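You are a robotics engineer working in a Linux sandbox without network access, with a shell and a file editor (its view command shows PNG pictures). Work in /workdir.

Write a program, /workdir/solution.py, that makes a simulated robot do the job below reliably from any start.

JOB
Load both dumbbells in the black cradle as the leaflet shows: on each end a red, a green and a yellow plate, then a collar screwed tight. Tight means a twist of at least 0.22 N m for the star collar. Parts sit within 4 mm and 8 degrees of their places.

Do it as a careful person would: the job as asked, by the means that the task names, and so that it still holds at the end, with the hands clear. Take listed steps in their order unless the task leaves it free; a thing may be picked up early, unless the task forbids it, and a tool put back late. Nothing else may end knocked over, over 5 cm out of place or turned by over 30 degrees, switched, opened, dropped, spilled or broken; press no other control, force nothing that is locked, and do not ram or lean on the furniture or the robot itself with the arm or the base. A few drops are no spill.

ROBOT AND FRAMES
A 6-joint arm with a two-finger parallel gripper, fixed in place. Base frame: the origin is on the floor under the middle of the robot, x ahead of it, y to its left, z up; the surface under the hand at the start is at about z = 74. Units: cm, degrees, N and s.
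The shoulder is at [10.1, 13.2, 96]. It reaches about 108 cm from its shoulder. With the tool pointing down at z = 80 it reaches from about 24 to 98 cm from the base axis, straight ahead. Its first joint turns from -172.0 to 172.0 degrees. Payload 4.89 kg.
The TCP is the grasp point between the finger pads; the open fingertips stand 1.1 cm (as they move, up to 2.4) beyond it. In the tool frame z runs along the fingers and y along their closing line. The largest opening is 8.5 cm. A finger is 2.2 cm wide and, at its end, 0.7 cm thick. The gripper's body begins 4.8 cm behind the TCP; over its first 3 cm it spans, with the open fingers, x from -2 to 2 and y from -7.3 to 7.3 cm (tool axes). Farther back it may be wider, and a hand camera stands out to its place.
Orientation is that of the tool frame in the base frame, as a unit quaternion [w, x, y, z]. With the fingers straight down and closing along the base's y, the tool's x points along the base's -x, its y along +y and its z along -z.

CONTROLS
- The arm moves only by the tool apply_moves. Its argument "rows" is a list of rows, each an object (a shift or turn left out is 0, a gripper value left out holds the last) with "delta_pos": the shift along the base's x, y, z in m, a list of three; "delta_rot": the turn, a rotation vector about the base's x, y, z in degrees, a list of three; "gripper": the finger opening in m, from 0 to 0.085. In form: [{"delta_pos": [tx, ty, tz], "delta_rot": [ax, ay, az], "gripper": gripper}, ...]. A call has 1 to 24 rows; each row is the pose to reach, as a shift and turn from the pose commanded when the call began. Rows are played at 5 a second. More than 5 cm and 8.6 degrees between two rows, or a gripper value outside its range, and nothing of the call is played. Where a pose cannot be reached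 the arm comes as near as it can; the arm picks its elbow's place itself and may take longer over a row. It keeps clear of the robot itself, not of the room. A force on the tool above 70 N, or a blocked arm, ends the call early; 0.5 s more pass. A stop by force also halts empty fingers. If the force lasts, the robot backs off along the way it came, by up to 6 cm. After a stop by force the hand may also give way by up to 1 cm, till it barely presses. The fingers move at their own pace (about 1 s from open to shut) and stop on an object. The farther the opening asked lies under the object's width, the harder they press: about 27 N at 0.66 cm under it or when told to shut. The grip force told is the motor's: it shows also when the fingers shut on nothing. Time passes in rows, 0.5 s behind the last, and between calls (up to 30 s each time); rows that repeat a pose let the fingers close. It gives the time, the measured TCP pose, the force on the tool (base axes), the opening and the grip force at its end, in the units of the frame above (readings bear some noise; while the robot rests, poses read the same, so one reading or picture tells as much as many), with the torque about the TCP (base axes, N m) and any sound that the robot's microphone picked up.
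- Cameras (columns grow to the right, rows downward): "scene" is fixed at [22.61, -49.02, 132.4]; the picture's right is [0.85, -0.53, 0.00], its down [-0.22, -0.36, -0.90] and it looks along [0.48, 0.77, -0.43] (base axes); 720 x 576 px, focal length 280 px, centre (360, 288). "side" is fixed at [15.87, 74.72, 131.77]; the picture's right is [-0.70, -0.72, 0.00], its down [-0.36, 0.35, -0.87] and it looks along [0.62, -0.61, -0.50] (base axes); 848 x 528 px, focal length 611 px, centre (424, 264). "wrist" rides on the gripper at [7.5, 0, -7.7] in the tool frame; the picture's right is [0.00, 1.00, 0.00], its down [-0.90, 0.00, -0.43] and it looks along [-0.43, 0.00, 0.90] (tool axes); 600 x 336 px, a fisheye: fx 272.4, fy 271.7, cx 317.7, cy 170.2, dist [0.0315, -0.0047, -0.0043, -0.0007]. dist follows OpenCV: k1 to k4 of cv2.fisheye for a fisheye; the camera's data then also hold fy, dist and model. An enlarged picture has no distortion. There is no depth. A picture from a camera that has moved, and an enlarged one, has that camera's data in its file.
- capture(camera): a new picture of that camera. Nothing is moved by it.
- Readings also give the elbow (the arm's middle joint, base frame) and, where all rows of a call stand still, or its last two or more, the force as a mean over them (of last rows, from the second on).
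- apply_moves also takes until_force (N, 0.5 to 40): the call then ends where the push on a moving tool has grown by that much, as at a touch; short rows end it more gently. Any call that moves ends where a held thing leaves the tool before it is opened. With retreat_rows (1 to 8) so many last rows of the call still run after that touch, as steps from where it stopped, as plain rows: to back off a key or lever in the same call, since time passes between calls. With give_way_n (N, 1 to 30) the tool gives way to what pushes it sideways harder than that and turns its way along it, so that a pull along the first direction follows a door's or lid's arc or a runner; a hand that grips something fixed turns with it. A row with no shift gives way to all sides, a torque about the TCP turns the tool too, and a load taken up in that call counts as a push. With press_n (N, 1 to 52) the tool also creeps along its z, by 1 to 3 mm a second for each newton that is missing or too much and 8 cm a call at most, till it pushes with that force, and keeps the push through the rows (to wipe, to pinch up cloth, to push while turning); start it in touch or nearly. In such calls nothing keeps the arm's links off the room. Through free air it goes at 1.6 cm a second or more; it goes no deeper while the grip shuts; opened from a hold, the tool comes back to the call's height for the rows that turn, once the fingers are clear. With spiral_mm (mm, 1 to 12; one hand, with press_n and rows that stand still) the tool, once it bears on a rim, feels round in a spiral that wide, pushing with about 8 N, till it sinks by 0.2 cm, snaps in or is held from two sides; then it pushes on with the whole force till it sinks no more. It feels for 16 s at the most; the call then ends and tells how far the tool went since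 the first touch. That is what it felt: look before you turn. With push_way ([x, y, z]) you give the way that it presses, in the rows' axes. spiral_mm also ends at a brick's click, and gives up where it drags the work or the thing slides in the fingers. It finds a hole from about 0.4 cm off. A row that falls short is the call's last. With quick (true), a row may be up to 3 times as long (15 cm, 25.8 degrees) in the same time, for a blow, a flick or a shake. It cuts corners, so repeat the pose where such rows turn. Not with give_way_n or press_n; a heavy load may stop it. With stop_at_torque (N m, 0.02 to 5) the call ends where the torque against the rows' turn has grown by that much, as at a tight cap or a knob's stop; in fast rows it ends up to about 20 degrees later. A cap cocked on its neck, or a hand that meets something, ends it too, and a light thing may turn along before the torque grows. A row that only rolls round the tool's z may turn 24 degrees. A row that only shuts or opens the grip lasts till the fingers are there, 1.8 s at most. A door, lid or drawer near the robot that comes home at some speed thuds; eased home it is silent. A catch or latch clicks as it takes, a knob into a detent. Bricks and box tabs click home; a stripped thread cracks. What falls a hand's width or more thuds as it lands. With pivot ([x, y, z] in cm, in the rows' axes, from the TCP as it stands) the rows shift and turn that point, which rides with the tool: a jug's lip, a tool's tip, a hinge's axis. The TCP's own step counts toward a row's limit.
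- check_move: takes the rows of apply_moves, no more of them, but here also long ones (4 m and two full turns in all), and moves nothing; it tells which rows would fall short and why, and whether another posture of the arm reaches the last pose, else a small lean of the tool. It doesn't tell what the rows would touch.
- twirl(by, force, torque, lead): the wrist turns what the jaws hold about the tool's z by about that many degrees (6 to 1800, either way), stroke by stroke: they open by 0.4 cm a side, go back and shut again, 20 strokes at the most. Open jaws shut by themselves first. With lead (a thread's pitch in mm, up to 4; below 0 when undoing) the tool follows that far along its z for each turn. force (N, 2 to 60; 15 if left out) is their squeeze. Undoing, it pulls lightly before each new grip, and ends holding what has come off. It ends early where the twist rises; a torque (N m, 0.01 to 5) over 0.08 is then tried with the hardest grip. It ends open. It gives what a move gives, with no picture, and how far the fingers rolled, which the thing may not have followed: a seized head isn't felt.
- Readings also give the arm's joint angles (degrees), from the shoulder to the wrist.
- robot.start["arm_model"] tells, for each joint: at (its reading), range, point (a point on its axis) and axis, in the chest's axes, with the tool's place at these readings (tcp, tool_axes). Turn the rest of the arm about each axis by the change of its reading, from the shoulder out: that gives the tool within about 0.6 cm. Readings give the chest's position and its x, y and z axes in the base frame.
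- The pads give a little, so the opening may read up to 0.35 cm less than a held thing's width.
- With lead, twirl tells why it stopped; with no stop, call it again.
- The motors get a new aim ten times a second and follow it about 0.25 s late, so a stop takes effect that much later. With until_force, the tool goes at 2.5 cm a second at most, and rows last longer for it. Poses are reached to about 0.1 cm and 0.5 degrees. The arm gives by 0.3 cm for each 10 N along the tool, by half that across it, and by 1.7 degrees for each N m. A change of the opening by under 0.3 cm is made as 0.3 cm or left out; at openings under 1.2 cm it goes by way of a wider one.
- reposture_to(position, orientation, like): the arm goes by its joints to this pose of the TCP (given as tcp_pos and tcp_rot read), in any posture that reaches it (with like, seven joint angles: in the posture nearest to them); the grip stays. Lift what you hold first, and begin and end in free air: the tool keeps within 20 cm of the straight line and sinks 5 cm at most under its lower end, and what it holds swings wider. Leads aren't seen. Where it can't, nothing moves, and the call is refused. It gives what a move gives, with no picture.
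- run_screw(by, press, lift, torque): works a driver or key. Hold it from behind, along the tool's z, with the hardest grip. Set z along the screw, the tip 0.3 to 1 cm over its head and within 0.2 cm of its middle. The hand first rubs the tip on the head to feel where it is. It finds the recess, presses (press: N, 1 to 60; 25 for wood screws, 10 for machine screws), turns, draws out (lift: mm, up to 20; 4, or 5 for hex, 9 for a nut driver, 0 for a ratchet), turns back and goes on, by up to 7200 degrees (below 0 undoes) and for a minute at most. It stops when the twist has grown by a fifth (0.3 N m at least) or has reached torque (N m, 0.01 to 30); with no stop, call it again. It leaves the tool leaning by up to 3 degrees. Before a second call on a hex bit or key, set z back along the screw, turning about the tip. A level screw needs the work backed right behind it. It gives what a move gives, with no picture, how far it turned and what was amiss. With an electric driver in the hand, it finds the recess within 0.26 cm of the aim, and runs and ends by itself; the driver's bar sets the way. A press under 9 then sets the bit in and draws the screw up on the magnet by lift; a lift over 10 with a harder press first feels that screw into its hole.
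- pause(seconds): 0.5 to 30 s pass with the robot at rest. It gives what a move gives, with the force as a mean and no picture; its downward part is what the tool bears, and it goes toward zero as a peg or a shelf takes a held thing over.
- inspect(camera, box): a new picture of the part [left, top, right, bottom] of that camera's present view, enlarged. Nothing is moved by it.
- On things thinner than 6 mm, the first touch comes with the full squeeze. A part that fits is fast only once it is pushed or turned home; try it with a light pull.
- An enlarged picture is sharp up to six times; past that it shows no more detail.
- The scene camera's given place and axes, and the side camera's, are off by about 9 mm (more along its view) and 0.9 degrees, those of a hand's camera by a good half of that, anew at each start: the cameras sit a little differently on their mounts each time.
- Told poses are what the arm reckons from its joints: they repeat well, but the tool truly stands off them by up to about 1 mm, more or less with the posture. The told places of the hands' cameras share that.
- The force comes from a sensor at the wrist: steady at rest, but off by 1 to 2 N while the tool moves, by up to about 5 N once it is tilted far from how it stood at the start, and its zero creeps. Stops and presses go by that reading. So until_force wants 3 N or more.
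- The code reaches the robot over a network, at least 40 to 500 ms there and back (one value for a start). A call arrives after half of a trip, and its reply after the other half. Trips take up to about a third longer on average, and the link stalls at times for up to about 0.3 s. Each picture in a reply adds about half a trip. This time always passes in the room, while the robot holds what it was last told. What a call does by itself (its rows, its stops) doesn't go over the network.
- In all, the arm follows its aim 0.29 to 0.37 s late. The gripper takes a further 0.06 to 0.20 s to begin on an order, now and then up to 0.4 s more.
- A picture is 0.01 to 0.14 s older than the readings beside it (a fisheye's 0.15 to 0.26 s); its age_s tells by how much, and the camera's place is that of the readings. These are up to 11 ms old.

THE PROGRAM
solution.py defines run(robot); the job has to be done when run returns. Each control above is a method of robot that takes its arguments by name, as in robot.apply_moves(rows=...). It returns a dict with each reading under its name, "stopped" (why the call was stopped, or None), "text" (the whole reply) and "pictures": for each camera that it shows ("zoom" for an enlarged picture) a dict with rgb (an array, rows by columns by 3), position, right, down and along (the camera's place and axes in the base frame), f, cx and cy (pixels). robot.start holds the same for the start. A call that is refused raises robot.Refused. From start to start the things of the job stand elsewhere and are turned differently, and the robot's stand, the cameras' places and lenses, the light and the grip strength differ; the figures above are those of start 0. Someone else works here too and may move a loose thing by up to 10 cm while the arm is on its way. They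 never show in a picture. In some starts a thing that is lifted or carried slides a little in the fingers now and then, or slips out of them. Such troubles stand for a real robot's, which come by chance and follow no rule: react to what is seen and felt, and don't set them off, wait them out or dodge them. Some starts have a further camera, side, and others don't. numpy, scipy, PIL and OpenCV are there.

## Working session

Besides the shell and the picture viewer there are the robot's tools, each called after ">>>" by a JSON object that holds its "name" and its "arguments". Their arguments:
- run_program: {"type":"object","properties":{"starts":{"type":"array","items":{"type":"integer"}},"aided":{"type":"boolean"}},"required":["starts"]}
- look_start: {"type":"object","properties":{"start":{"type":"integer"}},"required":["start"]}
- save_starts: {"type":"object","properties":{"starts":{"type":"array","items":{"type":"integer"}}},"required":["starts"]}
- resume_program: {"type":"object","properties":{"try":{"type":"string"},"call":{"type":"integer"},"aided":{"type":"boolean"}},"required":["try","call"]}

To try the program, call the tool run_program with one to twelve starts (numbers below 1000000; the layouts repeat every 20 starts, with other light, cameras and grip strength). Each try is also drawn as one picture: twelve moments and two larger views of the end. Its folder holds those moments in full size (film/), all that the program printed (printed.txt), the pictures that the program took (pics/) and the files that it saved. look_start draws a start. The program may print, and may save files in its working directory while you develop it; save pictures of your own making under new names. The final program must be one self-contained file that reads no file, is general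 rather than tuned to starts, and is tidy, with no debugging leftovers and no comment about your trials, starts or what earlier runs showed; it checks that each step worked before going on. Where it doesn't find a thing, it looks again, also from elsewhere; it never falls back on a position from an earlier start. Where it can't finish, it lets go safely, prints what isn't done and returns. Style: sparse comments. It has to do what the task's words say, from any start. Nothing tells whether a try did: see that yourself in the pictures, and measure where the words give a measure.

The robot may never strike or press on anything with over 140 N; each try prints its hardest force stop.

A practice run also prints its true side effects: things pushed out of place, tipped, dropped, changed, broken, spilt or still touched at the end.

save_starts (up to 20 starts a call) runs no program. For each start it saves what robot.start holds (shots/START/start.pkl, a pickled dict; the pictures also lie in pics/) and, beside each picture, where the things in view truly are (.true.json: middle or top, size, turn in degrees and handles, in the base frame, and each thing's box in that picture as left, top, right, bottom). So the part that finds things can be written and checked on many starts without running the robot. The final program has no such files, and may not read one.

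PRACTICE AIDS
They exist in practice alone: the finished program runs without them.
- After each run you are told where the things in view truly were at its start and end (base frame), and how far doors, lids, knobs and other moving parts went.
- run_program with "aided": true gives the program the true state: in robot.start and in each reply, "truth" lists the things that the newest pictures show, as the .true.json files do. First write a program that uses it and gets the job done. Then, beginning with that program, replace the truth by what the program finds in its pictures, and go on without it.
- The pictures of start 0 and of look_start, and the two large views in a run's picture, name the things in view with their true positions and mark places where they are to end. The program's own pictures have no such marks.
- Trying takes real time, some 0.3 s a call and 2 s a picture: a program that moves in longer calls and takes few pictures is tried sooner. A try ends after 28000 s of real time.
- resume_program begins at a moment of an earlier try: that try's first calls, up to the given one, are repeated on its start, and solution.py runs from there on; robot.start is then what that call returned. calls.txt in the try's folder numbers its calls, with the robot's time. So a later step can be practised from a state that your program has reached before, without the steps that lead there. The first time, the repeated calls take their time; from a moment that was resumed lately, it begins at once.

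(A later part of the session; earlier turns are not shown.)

View /workdir/runs/038_start84/film.png

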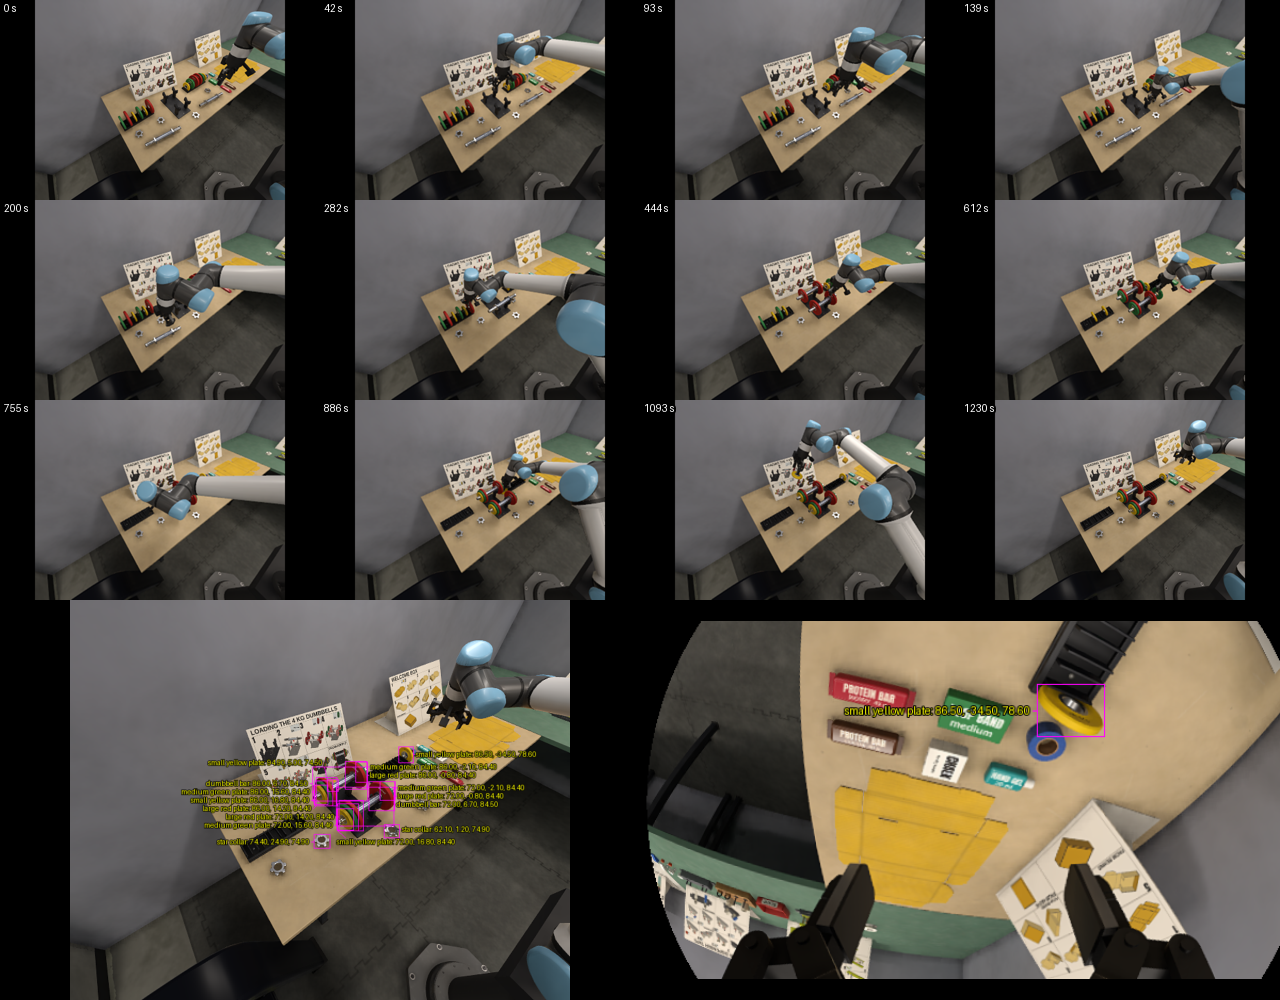

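```bash
cd /workdir && wc -l src/*.py && cat src/h_job.py
```

```text
   94 src/a_base.py
   98 src/b_view.py
  175 src/c_fit.py
  255 src/d_find.py
  270 src/e_arm.py
  169 src/f_room.py
  244 src/g_bench.py
  749 src/h_job.py
   11 src/z_run.py
 2065 total
# ---------------------------------------------------------------- screwing

def collar_hand(side, turn):
    """Tool axes for a collar on a bar's end: leaning outward, and turned about the bar toward the robot."""
    return rot(Y, -turn) @ hand(-90 * side, COLLAR_LEAN - 90)


def arc(a, b):
    return np.linspace(a, b, int(abs(b - a) / 7.6) + 2)[1:]


class Spanner:
    """Works a collar with strokes of the hand about the bar; out is its distance from the bar's middle."""

    def __init__(self, arm, room, end):
        self.arm, self.side, self.out, self.free = arm, end[1], BAR_HALF, None
        self.axis, self.hold, runs = vec(end[0], 0, AXIS_Z), collar_hold(COLLAR_LEAN), [[]]
        for turn in np.arange(-30, 81, 2.5):
            path, R = [self.pose(turn, out)[0] for out in (COLLAR_SEAT - 0.3, CLEAR)], collar_hand(self.side, turn)
            if room.clearance(path, R, 7.0, 0.6) > 0.2 and room.gap(wrist_balls(arm, arm.joints(path[0], R))) > 1.2:
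                runs[-1].append(turn)
            else:
                runs.append([])
        turns = max(runs, key=len)
        if len(turns) < 10:
            raise Trouble('the end of a bar is out of reach')
        low = max(turns[0], min(-10, turns[-1] - 75))
        high = min(turns[-1], low + 75)
        self.first, self.last = (low, high)[::self.side]
        self.above = self.pose(np.clip(25, low, high), CLEAR + 1.1)[:2]

    def pose(self, turn, out, opening=None, sink=0.0):
        R = collar_hand(self.side, turn)
        return self.axis + (0, self.side * out, -sink) - R @ self.hold, R, opening

    def play(self, poses):
        if not self.arm.play(poses + poses[-1:] * 2):
            raise Trouble(self.arm.fault)

    def twist(self):
        """Torque on the tool against tightening."""
        arm = self.arm
        return self.side * (arm.torque + np.cross((arm.at - self.axis) / 100, arm.force))[1]

    def stroke(self, begin, push):
        poses = [self.pose(t, self.out - PITCH * abs(t - begin) / 360 - push, 0) for t in arc(begin, self.last)]
        self.out -= PITCH * abs(self.last - begin) / 360
        return poses

    def weigh(self, out):
        """Goes to the end of a stroke, touching nothing, and keeps what the force sensor reads there."""
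        self.arm.go(*self.pose(self.last, out)[:2], step=1, rest=2)
        self.free = self.arm.force

    def stays_on(self):
        """Whether the held collar resists a light pull at the end of a stroke."""
        for pull in np.arange(0.3, 1.0, 0.15):
            self.play([self.pose(self.last, self.out + pull)])
            note('pull', pull, self.side * (self.free - self.arm.force)[1])  #dbg
            if self.side * (self.free - self.arm.force)[1] > 4.5:
                self.play([self.pose(self.last, self.out + 0.1)])
                return True
        return False

    def start(self):
        """Turns a collar that stands on the bar's tip onto the thread; tells whether the thread has caught."""
        centre = self.arm.p + self.arm.R @ self.hold
        self.axis, self.out = centre * (1, 0, 1), self.side * centre[1]
        self.play(self.stroke(self.first, 0.05))
        note('started', self.out, self.axis, self.first, self.last, self.free, truth=(self.arm, 'collar'))  #dbg
        if self.stays_on():
            self.out += 0.1
            return True
        self.play([self.pose(t, self.out + 1.2) for t in (self.last, *arc(self.last, self.first))])
        return False

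    def tighten(self, seat):
        """Runs the collar home from the end of a stroke, and turns on till the twist is clearly above the mark."""
        arm, stiff = self.arm, 0
        arm.grip(7.0)
        self.hold = collar_hold(COLLAR_LEAN)
        begin, full = self.last - self.side * 30, self.last - self.side * min(abs(self.last - self.first), 60)
        while self.out > seat and stiff < 2:
            deeper = min(self.out - seat, 0.25)
            back = [self.pose(t, self.out - deeper, 7.0) for t in (*arc(self.last, begin), begin)]
            self.play(back + [self.pose(begin, self.out - deeper, 0)] * 2 + self.stroke(begin, deeper + 0.12))
            self.check_hold()
            twist, begin = self.twist(), full
            arm.grip(7.0)
            stiff = stiff + 1 if twist - self.twist() > TIGHT else 0
            note('stroke', self.out, twist - self.twist(), truth=(arm, 'collar'))  #dbg
        strokes = []
        for _ in range(10):
            strokes.append(self.wrench(full, max(self.out, seat)))
            steady = np.mean(strokes[-1][-4:]) > 1.4 * TIGHT and strokes[-1][-1] > TIGHT
            if steady or len(strokes) > 3 and np.mean(strokes[-4:], 0).max() > 1.25 * TIGHT:
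                return
        raise Trouble('the collar does not come tight')

    def wrench(self, begin, out):
        """One slow stroke that bears down a little; gives its twists, less what the open hand reads there."""
        turns, idle, twists = arc(begin, self.last), [], []
        for turn in turns[::-1]:
            self.play([self.pose(turn, out, 7.0)])
            idle.insert(0, self.twist())
        self.play([self.pose(begin, out, 7.0)] * 2 + [self.pose(begin, out, 0)])
        for turn, zero in zip(turns, idle):
            self.play([self.pose(turn, out - 0.1, 0, 0.35)])
            twists.append(self.twist() - zero)
        note('wrench', out, np.array(twists), self.arm.opening, truth=(self.arm, 'collar'))  #dbg
        self.check_hold()
        self.arm.grip(7.0)
        return twists

    def check_hold(self):
        if self.arm.opening < COLLAR_WIDTHS[0] - 0.8:
            raise Trouble('the collar is not on the bar')


# ---------------------------------------------------------------- the job

SEARCH = [(0, 0)] + [(0.3, angle) for angle in range(0, 360, 90)] + [(0.6, angle) for angle in range(30, 360, 60)]


class Job:
    def __init__(self, robot):
        self.arm = Arm(robot)
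        self.bench = Bench(self.arm)
        self.taken, self.trouble, self.missed, self.dragged, self.roomy = None, None, [], [], []
        self.seated, self.unsettled, self.tight, self.checked = set(), set(), set(), set()

    # ------------------------------------------------------------ handling

    def take(self, p, R, widths):
        """Goes round a part, shuts the fingers on it and remembers the place."""
        arm = self.arm
        arm.go(R=R)
        arm.press(p, 9, 0.5)
        if np.linalg.norm(arm.p - p) > 0.3:
            raise Trouble('something is in the way of the fingers')
        self.close(widths)
        note('take', arm.opening, arm.force)  #dbg

    def close(self, widths):
        arm = self.arm
        opening = arm.opening
        arm.grip(0)
        self.taken = arm.p, arm.R, widths, opening
        self.check_hold()

    def check_hold(self):
        low, high = self.taken[2]
        if not low < self.arm.opening < high:
            raise Trouble('the part is not in the fingers')

    def release(self, opening):
        self.taken = None
        self.arm.grip(opening)

    def set_down(self, p, R, opening, height=SAFE_Z):
        arm = self.arm
        arm.travel(arm.overhead(p + 12 * Z, R, 0), R, height=height, rest=0)
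        arm.go(p + 3.5 * Z, step=3)
        arm.press(p - 0.3 * Z, 5, 0.3)
        note('set down', p, arm.at - p)  #dbg
        self.check_hold()
        self.release(opening)

    def let_go(self):
        """Sets a part that is still held back where it was taken, else straight down, and rises clear."""
        arm = self.arm
        arm.sync()
        if arm.fault == SHORT and arm.p[2] > 18:
            arm.unwind()
        with suppress(Trouble):
            if self.taken:
                self.check_hold()
                p, R, _, opening = self.taken
                self.set_down(p, R, opening, 28)
        with suppress(Trouble):
            if self.taken:
                self.check_hold()
                arm.press(arm.p * (1, 1, 0), 5, 0.4)
        self.release(min(arm.opening + 0.8, 8.5))
        arm.move(arm.p - 3 * arm.R[:, 2], step=2)
        with suppress(Trouble):
            arm.rise()

    def feel_in(self, way, depth, enough, holds=lambda: True):
        """Presses a bore and a pin together: it follows the sideways push of their chamfers, or tries round about."""
        arm, start, R = self.arm, self.arm.p, self.arm.R
        for radius, angle in SEARCH:
            spot = start + radius * rot(way, angle) @ unit(np.cross(way, X))
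            for _ in range(5):
                arm.go(spot, R, rest=2)
                free = arm.force
                arm.press(spot + depth * way, 5.5, 0.12)
                if self.taken:
                    self.check_hold()
                aside = np.cross(way, np.cross(arm.force - free, way))
                note('feel_in', spot - start, (arm.at - start) @ way, enough, arm.force - free)  #dbg
                if (arm.at - start) @ way > enough and holds():
                    return
                arm.go(spot + 0.2 * way, R)
                if np.linalg.norm(aside) < 0.7:
                    break
                spot = spot + 0.1 * unit(aside)
        arm.go(start - way)
        raise Trouble('the bore was not found by feel')

    def touch(self, end, limit, force, shove=0.0):
        """Pushes along a bar's end with a fingertip on either side of it; gives how far out they met something."""
        arm, (x, side) = self.arm, end
        for tilt in range(12, 45, 8):
            R = rot(Y, -tilt) @ hand(-90 * side, -30)
            origin = vec(x, 0, AXIS_Z) + rot(Y, -tilt) @ (0.4 * Z) - R @ (-1.1, 0, 2.3)
            start = origin + side * (15.2 if end in self.bench.collared else 14.3) * Y
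            if arm.joints(vec(*start[:2], 21), R) is not None:
                break
        arm.travel(start, R, 3.2, 21)
        arm.press(origin + side * limit * Y, force, 0.3)
        met = side * (arm.at - origin)[1]
        note('touched', end, limit, met, arm.force)  #dbg
        arm.shove(-side * Y, shove, 19)
        arm.go(vec(arm.p[0], start[1], arm.p[2]), step=2)
        return met

    def plan_drag(self, room, centre, axes, radius, thick):
        """A place for the fingertips in a lying part's bore, and the shift that draws the part toward the open."""
        rim, top = rim_balls(radius, centre + 0.2 * Z, axes), centre + thick / 2 * Z
        tried = [unit(shift) for place, shift in self.dragged if np.linalg.norm(place - centre) < 1.5]
        shifts = [rot(Z, angle) @ X * length for angle in range(0, 360, 15) for length in (4, 7, 10)]
        shifts = [(room.gap(rim_balls(radius, centre + shift + 4 * Z, axes)) - 0.2 * max(centre[0] + shift[0], 0)
                   - 3 * sum(way @ unit(shift) > 0.8 for way in tried), shift) for shift in shifts
                  if centre[0] + shift[0] > self.bench.edge[0] + radius]
        shifts = [item for item in shifts if room.gap(swept(rim, [0.3 * item[1], item[1]])) > 0]
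        options = [(R, hold, *rest) for R, hold, *rest in fingertip_options(0.6 + 1.5 * np.hypot(*axes[:2, 1]))
                   if room.hand_gap([top - R @ hold], R, 0) > 0.15]
        for _, shift in distinct(shifts, 1.5):
            grasp, _ = best_grasp(room, top, options, 1, shift)
            if grasp:
                return grasp, shift
        raise Trouble('a part lies where the hand has no room')

    def plan_roll(self, room, plate, centre, axes):
        """A place for the fingertips behind a standing plate, and the shift that rolls it to where the hand fits."""
        rim, ahead = rim_balls(plate.radius, centre + 0.2 * Z, axes), unit(np.cross(axes[:, 1], Z))
        itself = Room(self.arm, [plate_part(plate, 24) @ axes.T + centre], [self.bench.table()])
        for way, length in product(sorted((ahead, -ahead), key=lambda way: way[0]), np.arange(4, 22, 1.5)):
            shift, behind = length * way, centre - (plate.radius + 1.2) * way
            if (centre[0] + shift[0] > self.bench.edge[0] + 2 * plate.radius
                    and room.gap(swept(rim, [0.3 * shift, shift + 1.5 * way])) > -0.2
                    and all(self.plan_pinch(plate, centre + shift + more * way, axes, False) for more in (-1.5, 1.5))):
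                options = [(R, hold, 0, back, cost) for R, hold, _, back, cost in fingertip_options(1.0)
                           if abs(R[:, 1] @ way) > 0.9
                           and itself.hand_gap([behind - R @ hold + 9 * back, behind - R @ hold], R, 0) > 0.15]
                grasp, _ = best_grasp(room, behind, options, 1, shift + 0.5 * way)
                if grasp:
                    return grasp, shift + 0.5 * way
        raise Trouble('a plate stands where the hand has no room')

    def drag(self, centre, grasp, shift):
        """Moves a part that can't be gripped where it is, with the shut fingertips."""
        arm = self.arm
        note('drag', centre, shift, split_yaw(grasp.R))  #dbg
        self.dragged.append((centre, shift))
        arm.travel(grasp.near, grasp.R, 0)
        arm.go(grasp.p + 5 * unit(grasp.near - grasp.p), step=2)
        arm.press(grasp.p, 8, 0.3)
        arm.press(arm.p + shift, 25, 0.3)
        arm.go(arm.p + 1.5 * unit(grasp.near - grasp.p))
        arm.go(grasp.near + shift)
        self.bench.survey()

    # ------------------------------------------------------------ bars

    def lay_bar(self, x):
        arm, bench = self.arm, self.bench
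        if not bench.lying_bars:
            raise Trouble('a bar was not found')
        p, yaw = bench.refind_bar()
        grasp, _ = best_grasp(bench.room(p), p, bar_options(yaw))
        if grasp is None:
            raise Trouble('there is no room to take a bar')
        note('grasp', grasp.p, split_yaw(grasp.R), grasp.opening, _)  #dbg
        arm.travel(grasp.near, grasp.R, grasp.opening, rest=0)
        arm.go(grasp.p + 4 * Z, step=2, rest=2)
        now, _, found = fit_lying(arm.view(), bench.wood, bar_shine(), p, yaw, (6, 4, 3, 2))
        note('bar again', now, _, found, truth=(arm, 'bar'))  #dbg
        if found < 0.3 or np.linalg.norm(now - p) > 0.8:
            raise Trouble('a bar has been moved')
        self.take(grasp.p, grasp.R, BAR_WIDTHS)
        bench.lying_bars.pop(0)
        R = hand(90 * np.sign(split_yaw(grasp.R)[0]))
        arm.go(arm.p + 14 * Z, step=2)
        arm.cross(vec(x, 0, AXIS_Z + 5) - R @ grasp.hold, R, step=3)
        self.lower_bar(x, grasp.hold)

    def lower_bar(self, x, hold):
        """Lowers a held bar into the cradle; if a flange comes down on a post, it feels for the deepest place."""
        arm, heights = self.arm, {}
        seat = vec(x, 0, AXIS_Z) - arm.R @ hold

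        def lower(along):
            arm.go(vec(*arm.p[:2], seat[2] + 3), rest=0)
            arm.go(seat + (0, along, 3), rest=2)
            arm.press(seat + (0, along, -0.8), 5, 0.2)
< truncated lines 319-449 >
...first."""
        bench = self.bench
        plate, centre, axes = stray = bench.strays.pop(k)
        if abs(axes[2, 1]) < LYING:
            grasp, shift = self.plan_roll(bench.room(centre, collars=False), plate, centre, axes)
        else:
            grasp, shift = self.plan_drag(bench.room(centre, collars=False), centre, axes, plate.radius, plate.thick)
        bench.strays.append(stray)
        balls = np.r_[swept(rim_balls(plate.radius, centre, axes), [0 * shift, shift]),
                      swept(hand_balls(grasp.R, 0), [grasp.near, grasp.p, grasp.p + shift, grasp.near + shift])]
        for i, p in enumerate(bench.lying_collars):
            if (np.linalg.norm(balls[:, :3] - p, axis=1) - balls[:, 3]).min() < COLLAR_TIPS / 2:
                return self.make_way(i, centre + shift)
        self.drag(centre, grasp, shift)

    def lay_on_edge(self, k):
        """Carries a lying plate by its wall to the table's edge, where its faces can be gripped."""
        arm, bench = self.arm, self.bench
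        plate, centre, axes = bench.strays[k]
        grasp, _ = best_grasp(bench.room(centre), centre, wall_options(plate, axes), 0.8)
        if grasp is None:
            return self.bring_out_plate(k)
        spot, there = self.edge_spot(plate, centre, grasp.hold)
        if there is None:
            return self.clear_edge(plate, centre, grasp.hold)
        note('wall', grasp.p, split_yaw(grasp.R), grasp.hold, spot, split_yaw(there.R))  #dbg
        shift, way = self.approach_plate(plate, centre, axes, grasp, 4), unit(grasp.p - grasp.near)
        arm.go(grasp.p + shift - (plate.thick + 0.3) * way, step=2)
        self.feel_in(way, plate.thick + 0.3, plate.thick)
        self.close((plate.radius - 1.4, plate.radius - 0.3))
        note('wall grip', arm.opening, arm.force)  #dbg
        bench.strays.pop(k)
        arm.go(arm.p - 5 * way, step=1)
        self.set_down(there.p, there.R, grasp.opening)
        arm.go(arm.p + 4 * Z, step=1)
        bench.examine(plate, spot)

    def plate_in_hand(self, plate, hold):
        """Where the held plate's centre is; only a clear slide or swing in the pads counts."""
        arm, view, expected = self.arm, self.arm.view(PLATE_ZOOM), self.arm.at + self.arm.axes @ hold
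        best, off = 0.4, np.zeros(3)
        for swing in (0, 25, -25, 50, -50):
            guess = arm.at + arm.axes @ (0.9 * Z + rot(Y, swing) @ (hold - 0.9 * Z))
            centre, _, found = fit_plate([view], plate, guess, arm.axes, [1, 0.2, 1, 1, 1], (30, 20, 12, 8, 5, 3, 2))
            note('plate in hand', centre - expected, found, truth=(arm, 'plate'))  #dbg
            if found > best:
                best, off = found, centre - expected
            if found > 0.75:
                break
        self.check_hold()
        return expected + off * (abs(off) > (0.5, 0.3, 0.25))

    def load_plate(self, plate, end):
        arm, bench, (x, side) = self.arm, self.bench, end
        strays = [k for k, stray in enumerate(bench.strays) if stray[0] == plate]
        if strays:
            grasp = self.plan_pinch(*bench.strays[strays[0]])
            if grasp is None:
                return self.lay_on_edge(strays[0])
            hold = self.fetch_stray(strays[0], end, grasp)
        else:
            hold = self.fetch_racked(plate, end)
        start = BAR_HALF + 0.8 + plate.thick / 2
        goal, R = vec(x, side * start, AXIS_Z), arm.R
        ready = goal + side * 0.6 * Y - R @ hold
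        above = ready + (plate.radius + 2.5) * Z
        if strays or arm.p[1] * side < 0:
            arm.travel(above, R, height=above[2] + 5, rest=0)
        else:
            arm.go(above, step=3, rest=0)
        arm.go(ready, step=3, rest=2)
        arm.go(arm.p + goal - self.plate_in_hand(plate, hold))
        y = arm.p[1]
        self.unsettled.add(side)
        self.feel_in(-side * Y, 1.9, 1.45)
        self.taken = None
        depth = start - plate.release + (0.6 if plate is RED else 0)
        push = arm.press(vec(arm.p[0], y - side * depth, arm.p[2]), 11, 0.3)
        bench.loaded[end][plate] = start - side * (y - arm.at[1])
        note('home', push, bench.loaded[end][plate], arm.force, truth=(arm, 'plate'))  #dbg
        if push > 3:
            arm.move(arm.p + side * push / 70 * Y)
        self.release(plate.thick + 0.7)
        arm.go(arm.p + (plate.radius - plate.tips + 2.5) * Z, step=2)

    def settle(self, plate, side):
        """Looks at the newest plates of one side, and pushes home those that stand off."""
        self.bench.check_stacks(side)
        loose = [x for x in (-BAR_X, BAR_X) if self.bench.loaded[x, side].get(plate, 0) > plate.seat + 0.5]
        for x in loose:
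            self.touch((x, side), plate.seat + plate.thick / 2 - 0.8, 11)
        if any(plate not in self.bench.loaded[x, side] for x in (BAR_X, -BAR_X)):
            raise Trouble(f'a {plate.colour} plate is not on its bar')
        if not loose:
            self.unsettled.discard(side)

    # ------------------------------------------------------------ collars

    def fetch_collar(self, k, yaw, grasp):
        arm, bench = self.arm, self.bench
        p = bench.lying_collars[k]
        note('grasp', grasp.p, split_yaw(grasp.R), grasp.near - grasp.p, grasp.opening)  #dbg
        arm.travel(grasp.near, grasp.R, grasp.opening, rest=0)
        arm.go(grasp.p + 3.5 * unit(grasp.near - grasp.p), step=2, rest=2)
        now, turn, found = fit_collar(arm.view(), p, rot(Z, yaw), (0.3, 0.3, 6))
        note('collar again', p, now, turn, found, truth=(arm, 'collar'))  #dbg
        if found < 0.3 or np.linalg.norm(now - p) > 0.8 or abs(turn) > 10:
            raise Trouble('a collar has been moved')
        self.take(grasp.p + (now - p) / 2, grasp.R, COLLAR_WIDTHS)
        bench.lying_collars.pop(k)
        arm.go(grasp.near, step=2)

    def fit_to_mount(self, p):
        """Whether a collar at p can be taken for mounting once the plates are on, however it is turned."""
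        room = self.bench.room(p, finished=True)
        return all(collar_grasp(room, p, mounting_options(yaw), 1)[1] > 0.6 for yaw in (0, 20, 40))

    def cramped(self, p):
        if all(np.linalg.norm(p - place) > 1.5 for place in self.roomy):
            if not self.fit_to_mount(p):
                return True
            self.roomy.append(p)
        return False

    def open_spot(self, room, R, hold):
        """The pose that lays a collar, which a hand with the axes R holds flat, on an open spot."""
        heading = split_yaw(R)[0]
        options = [(rot(Z, yaw - heading) @ R, hold, 7.0, Z, abs(yaw - heading) / 600) for yaw in range(-150, 151, 30)]
        for spot in filter(self.fit_to_mount, self.bench.free_spots()[:12]):
            there, _ = collar_grasp(room, spot, options)
            if there:
                return there
        raise Trouble('there is no open spot for a collar')

    def lay_collar(self, there):
        self.set_down(there.p, there.R, there.opening)
        self.bench.lying_collars.append(there.p + there.R @ there.hold)
        self.roomy.append(self.bench.lying_collars[-1])
        self.arm.go(there.near)

    def bring_out_collar(self, k):
        """Moves a collar to an open spot."""
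        p, yaw = self.bench.refind_collar(k)
        room = self.bench.room(p)
        grasp, _ = collar_grasp(room, p, moving_options(yaw))
        if grasp is None:
            return self.drag(p, *self.plan_drag(room, p, FLAT, COLLAR_TIPS / 2, COLLAR_H))
        there = self.open_spot(room, grasp.R, grasp.hold)
        self.fetch_collar(k, yaw, grasp)
        self.lay_collar(there)

    def collar_in_hand(self, hold):
        """The held collar's centre in the tool frame, or None if it has tipped; only a clear slide counts."""
        arm, view, up = self.arm, self.arm.view(COLLAR_ZOOM), Z @ hand(0, COLLAR_LEAN)
        slide = np.cross(up, Y)
        expected, axes = arm.at + arm.axes @ hold, arm.axes @ np.array([Y, slide, up]).T
        fits = {tip: fit_collar(view, expected, axes @ rot(X, tip), (0.1, 0.5, 6)) for tip in range(-36, 43, 6)}
        tip = max(fits, key=lambda tip: fits[tip][2])
        centre, _, found = fits[0]
        off = (centre - expected) @ arm.axes @ slide
        note('collar in hand', off, found, tip, fits[tip][2], truth=(arm, 'collar'))  #dbg
        self.check_hold()
        return hold + off * slide * (found > 0.4 and abs(off) > 0.25) if -6 <= tip <= 12 else None

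    def mount_collar(self, end):
        arm, bench, side = self.arm, self.bench, end[1]
        spanner = Spanner(arm, bench.room(finished=True), end)
        if not bench.lying_collars:
            raise Trouble('a collar was not found')
        shift = self.stack_top(end) - (COLLAR_SEAT - COLLAR_H / 2)
        k = int(np.argmax([side * p[1] for p in bench.lying_collars]))
        p, yaw = bench.refind_collar(k)
        grasp, _ = collar_grasp(bench.room(p), p, mounting_options(yaw, -90 * side))
        if grasp is None:
            return self.bring_out_collar(k)
        self.fetch_collar(k, yaw, grasp)
        ready = BAR_HALF + min(shift, 0.3) + 0.6 + COLLAR_H / 2
        arm.travel(*spanner.above)
        spanner.weigh(CLEAR)
        arm.go(*spanner.pose(spanner.first, ready)[:2], rest=2)
        hold = self.collar_in_hand(grasp.hold)
        if hold is None:
            arm.go(*spanner.above)
            return self.lay_collar(self.open_spot(bench.room(), grasp.R, grasp.hold))
        spanner.hold = hold
        arm.go(*spanner.pose(spanner.first, ready)[:2])
        self.feel_in(-side * Y, 2.0, 0.8, spanner.start)
        self.taken = None
        bench.collared.append(end)
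        self.screw_home(end, spanner, COLLAR_SEAT + shift)

    def resume_collar(self, end):
        """Goes on with a collar that is on its bar already; one that has missed the thread is taken off."""
        arm, bench = self.arm, self.bench
        spanner = Spanner(arm, bench.room(finished=True), end)
        seat = self.stack_top(end) + COLLAR_H / 2
        spanner.out = seat + self.collar_gap(end, seat)
        arm.travel(*spanner.above, 7.0)
        arm.go(*spanner.pose(spanner.last, CLEAR)[:2])
        spanner.weigh(spanner.out)
        arm.grip(0)
        spanner.check_hold()
        if spanner.stays_on():
            return self.screw_home(end, spanner, seat)
        there = self.open_spot(bench.room(), hand(-90 * end[1], COLLAR_LEAN), spanner.hold)
        arm.go(*spanner.pose(spanner.last, CLEAR)[:2], step=0.5)
        self.taken = there.p, there.R, COLLAR_WIDTHS, there.opening
        bench.collared.remove(end)
        arm.go(*spanner.above)
        self.lay_collar(there)

    def screw_home(self, end, spanner, seat):
        spanner.tighten(seat)
        self.arm.go(self.arm.p + end[1] * 2.5 * Y, step=1)
        self.arm.go(*spanner.above, step=2)
        if self.collar_gap(end, self.stack_top(end) + COLLAR_H / 2) > 0.4:
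            raise Trouble('a collar stands off its plates')
        self.tight.add(end)

    def stack_top(self, end):
        """How far out the outer face of an end's last plate is seen."""
        self.bench.check_stacks(end[1])
        if YELLOW not in self.bench.loaded[end]:
            raise Trouble('a plate is not on its bar')
        return self.bench.loaded[end][YELLOW] + YELLOW.thick / 2

    def collar_gap(self, end, seat):
        """How far a collar stands off its seat, by a light touch."""
        gap = self.touch(end, seat - 0.3, 4) - COLLAR_H / 2 - seat
        note('collar gap', gap)  #dbg
        if gap < -0.8:
            self.bench.collared.remove(end)
            raise Trouble('a collar is not on its bar')
        return gap

    def check_dumbbell(self, x):
        """Looks whether all plates of a dumbbell are on it and drawn together, and eases it toward the middle."""
        for last in (False, False, True):
            left, right = (self.stack_top((x, side)) for side in (1, -1))
            note('length', x, left + right, (left - right) / 2)  #dbg
            if left + right > 2 * COLLAR_SEAT - COLLAR_H + 0.6:
                self.tight -= {(x, 1), (x, -1)}
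                raise Trouble('the plates of a dumbbell are not drawn together')
            if last or abs(left - right) < 0.3:
                break
            self.touch((x, 1 if left > right else -1), COLLAR_SEAT, 4, abs(left - right) / 2)
        self.checked.add(x)

    # ------------------------------------------------------------ all of it

    def next_step(self):
        """The first thing that the leaflet asks for and that is not done yet, as (step, arguments...)."""
        bench = self.bench
        for x in (BAR_X, -BAR_X):
            if x not in bench.cradled:
                return self.lay_bar, x
            if x not in self.seated or abs(bench.cradled[x]) > 1:
                return self.shift_bar, x
        for plate, side in product(PLATES, (1, -1)):
            ends = [(BAR_X, side), (-BAR_X, side)]
            for end in ends:
                if plate not in bench.loaded[end]:
                    return self.load_plate, plate, end
            if side in self.unsettled and all(list(bench.loaded[end])[-1] == plate for end in ends):
                return self.settle, plate, side
        for end in ENDS:
            if end not in self.tight:
                return self.resume_collar if end in bench.collared else self.mount_collar, end
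        for x in (BAR_X, -BAR_X):
            if x not in self.checked:
                return self.check_dumbbell, x
        return None

    def attempt(self, step, *arguments):
        """Runs a step; after any trouble in it, frees the hand and takes stock anew."""
        try:
            note('STEP', step.__name__, arguments)  #dbg
            step(*arguments)
        except Trouble as trouble:
            note('TROUBLE', trouble)  #dbg
            self.trouble = str(trouble)
            print(f'Setback in {step.__name__}: {trouble}.')
            self.let_go()
            with suppress(Trouble):
                self.bench.survey()

    def work(self, pictures):
        bench = self.bench
        try:
            bench.locate(pictures)
        except Trouble:
            bench.locate([bench.look_round()])
        for turn in range(16):
            cramped = [k for k, p in enumerate(bench.lying_collars) if self.cramped(p)]
            if not cramped:
                break
            self.attempt(self.bring_out_collar, cramped[turn % len(cramped)])
        tries = Counter()
        while step := self.next_step():
            tries[step] += 1
            if tries[step] > 14:
                raise Trouble(self.trouble or 'a step makes no headway')
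            self.attempt(*step)
        self.arm.travel(HOME, DOWN, 8.5)

    def undone(self):
        bench = self.bench
        plates = sum(len(PLATES) - len(stack) for stack in bench.loaded.values())
        return (f'{2 - len(bench.cradled)} bar(s) to lay in, {plates} plate(s) to load, '
                f'{len(ENDS) - len(self.tight)} collar(s) to tighten')
```

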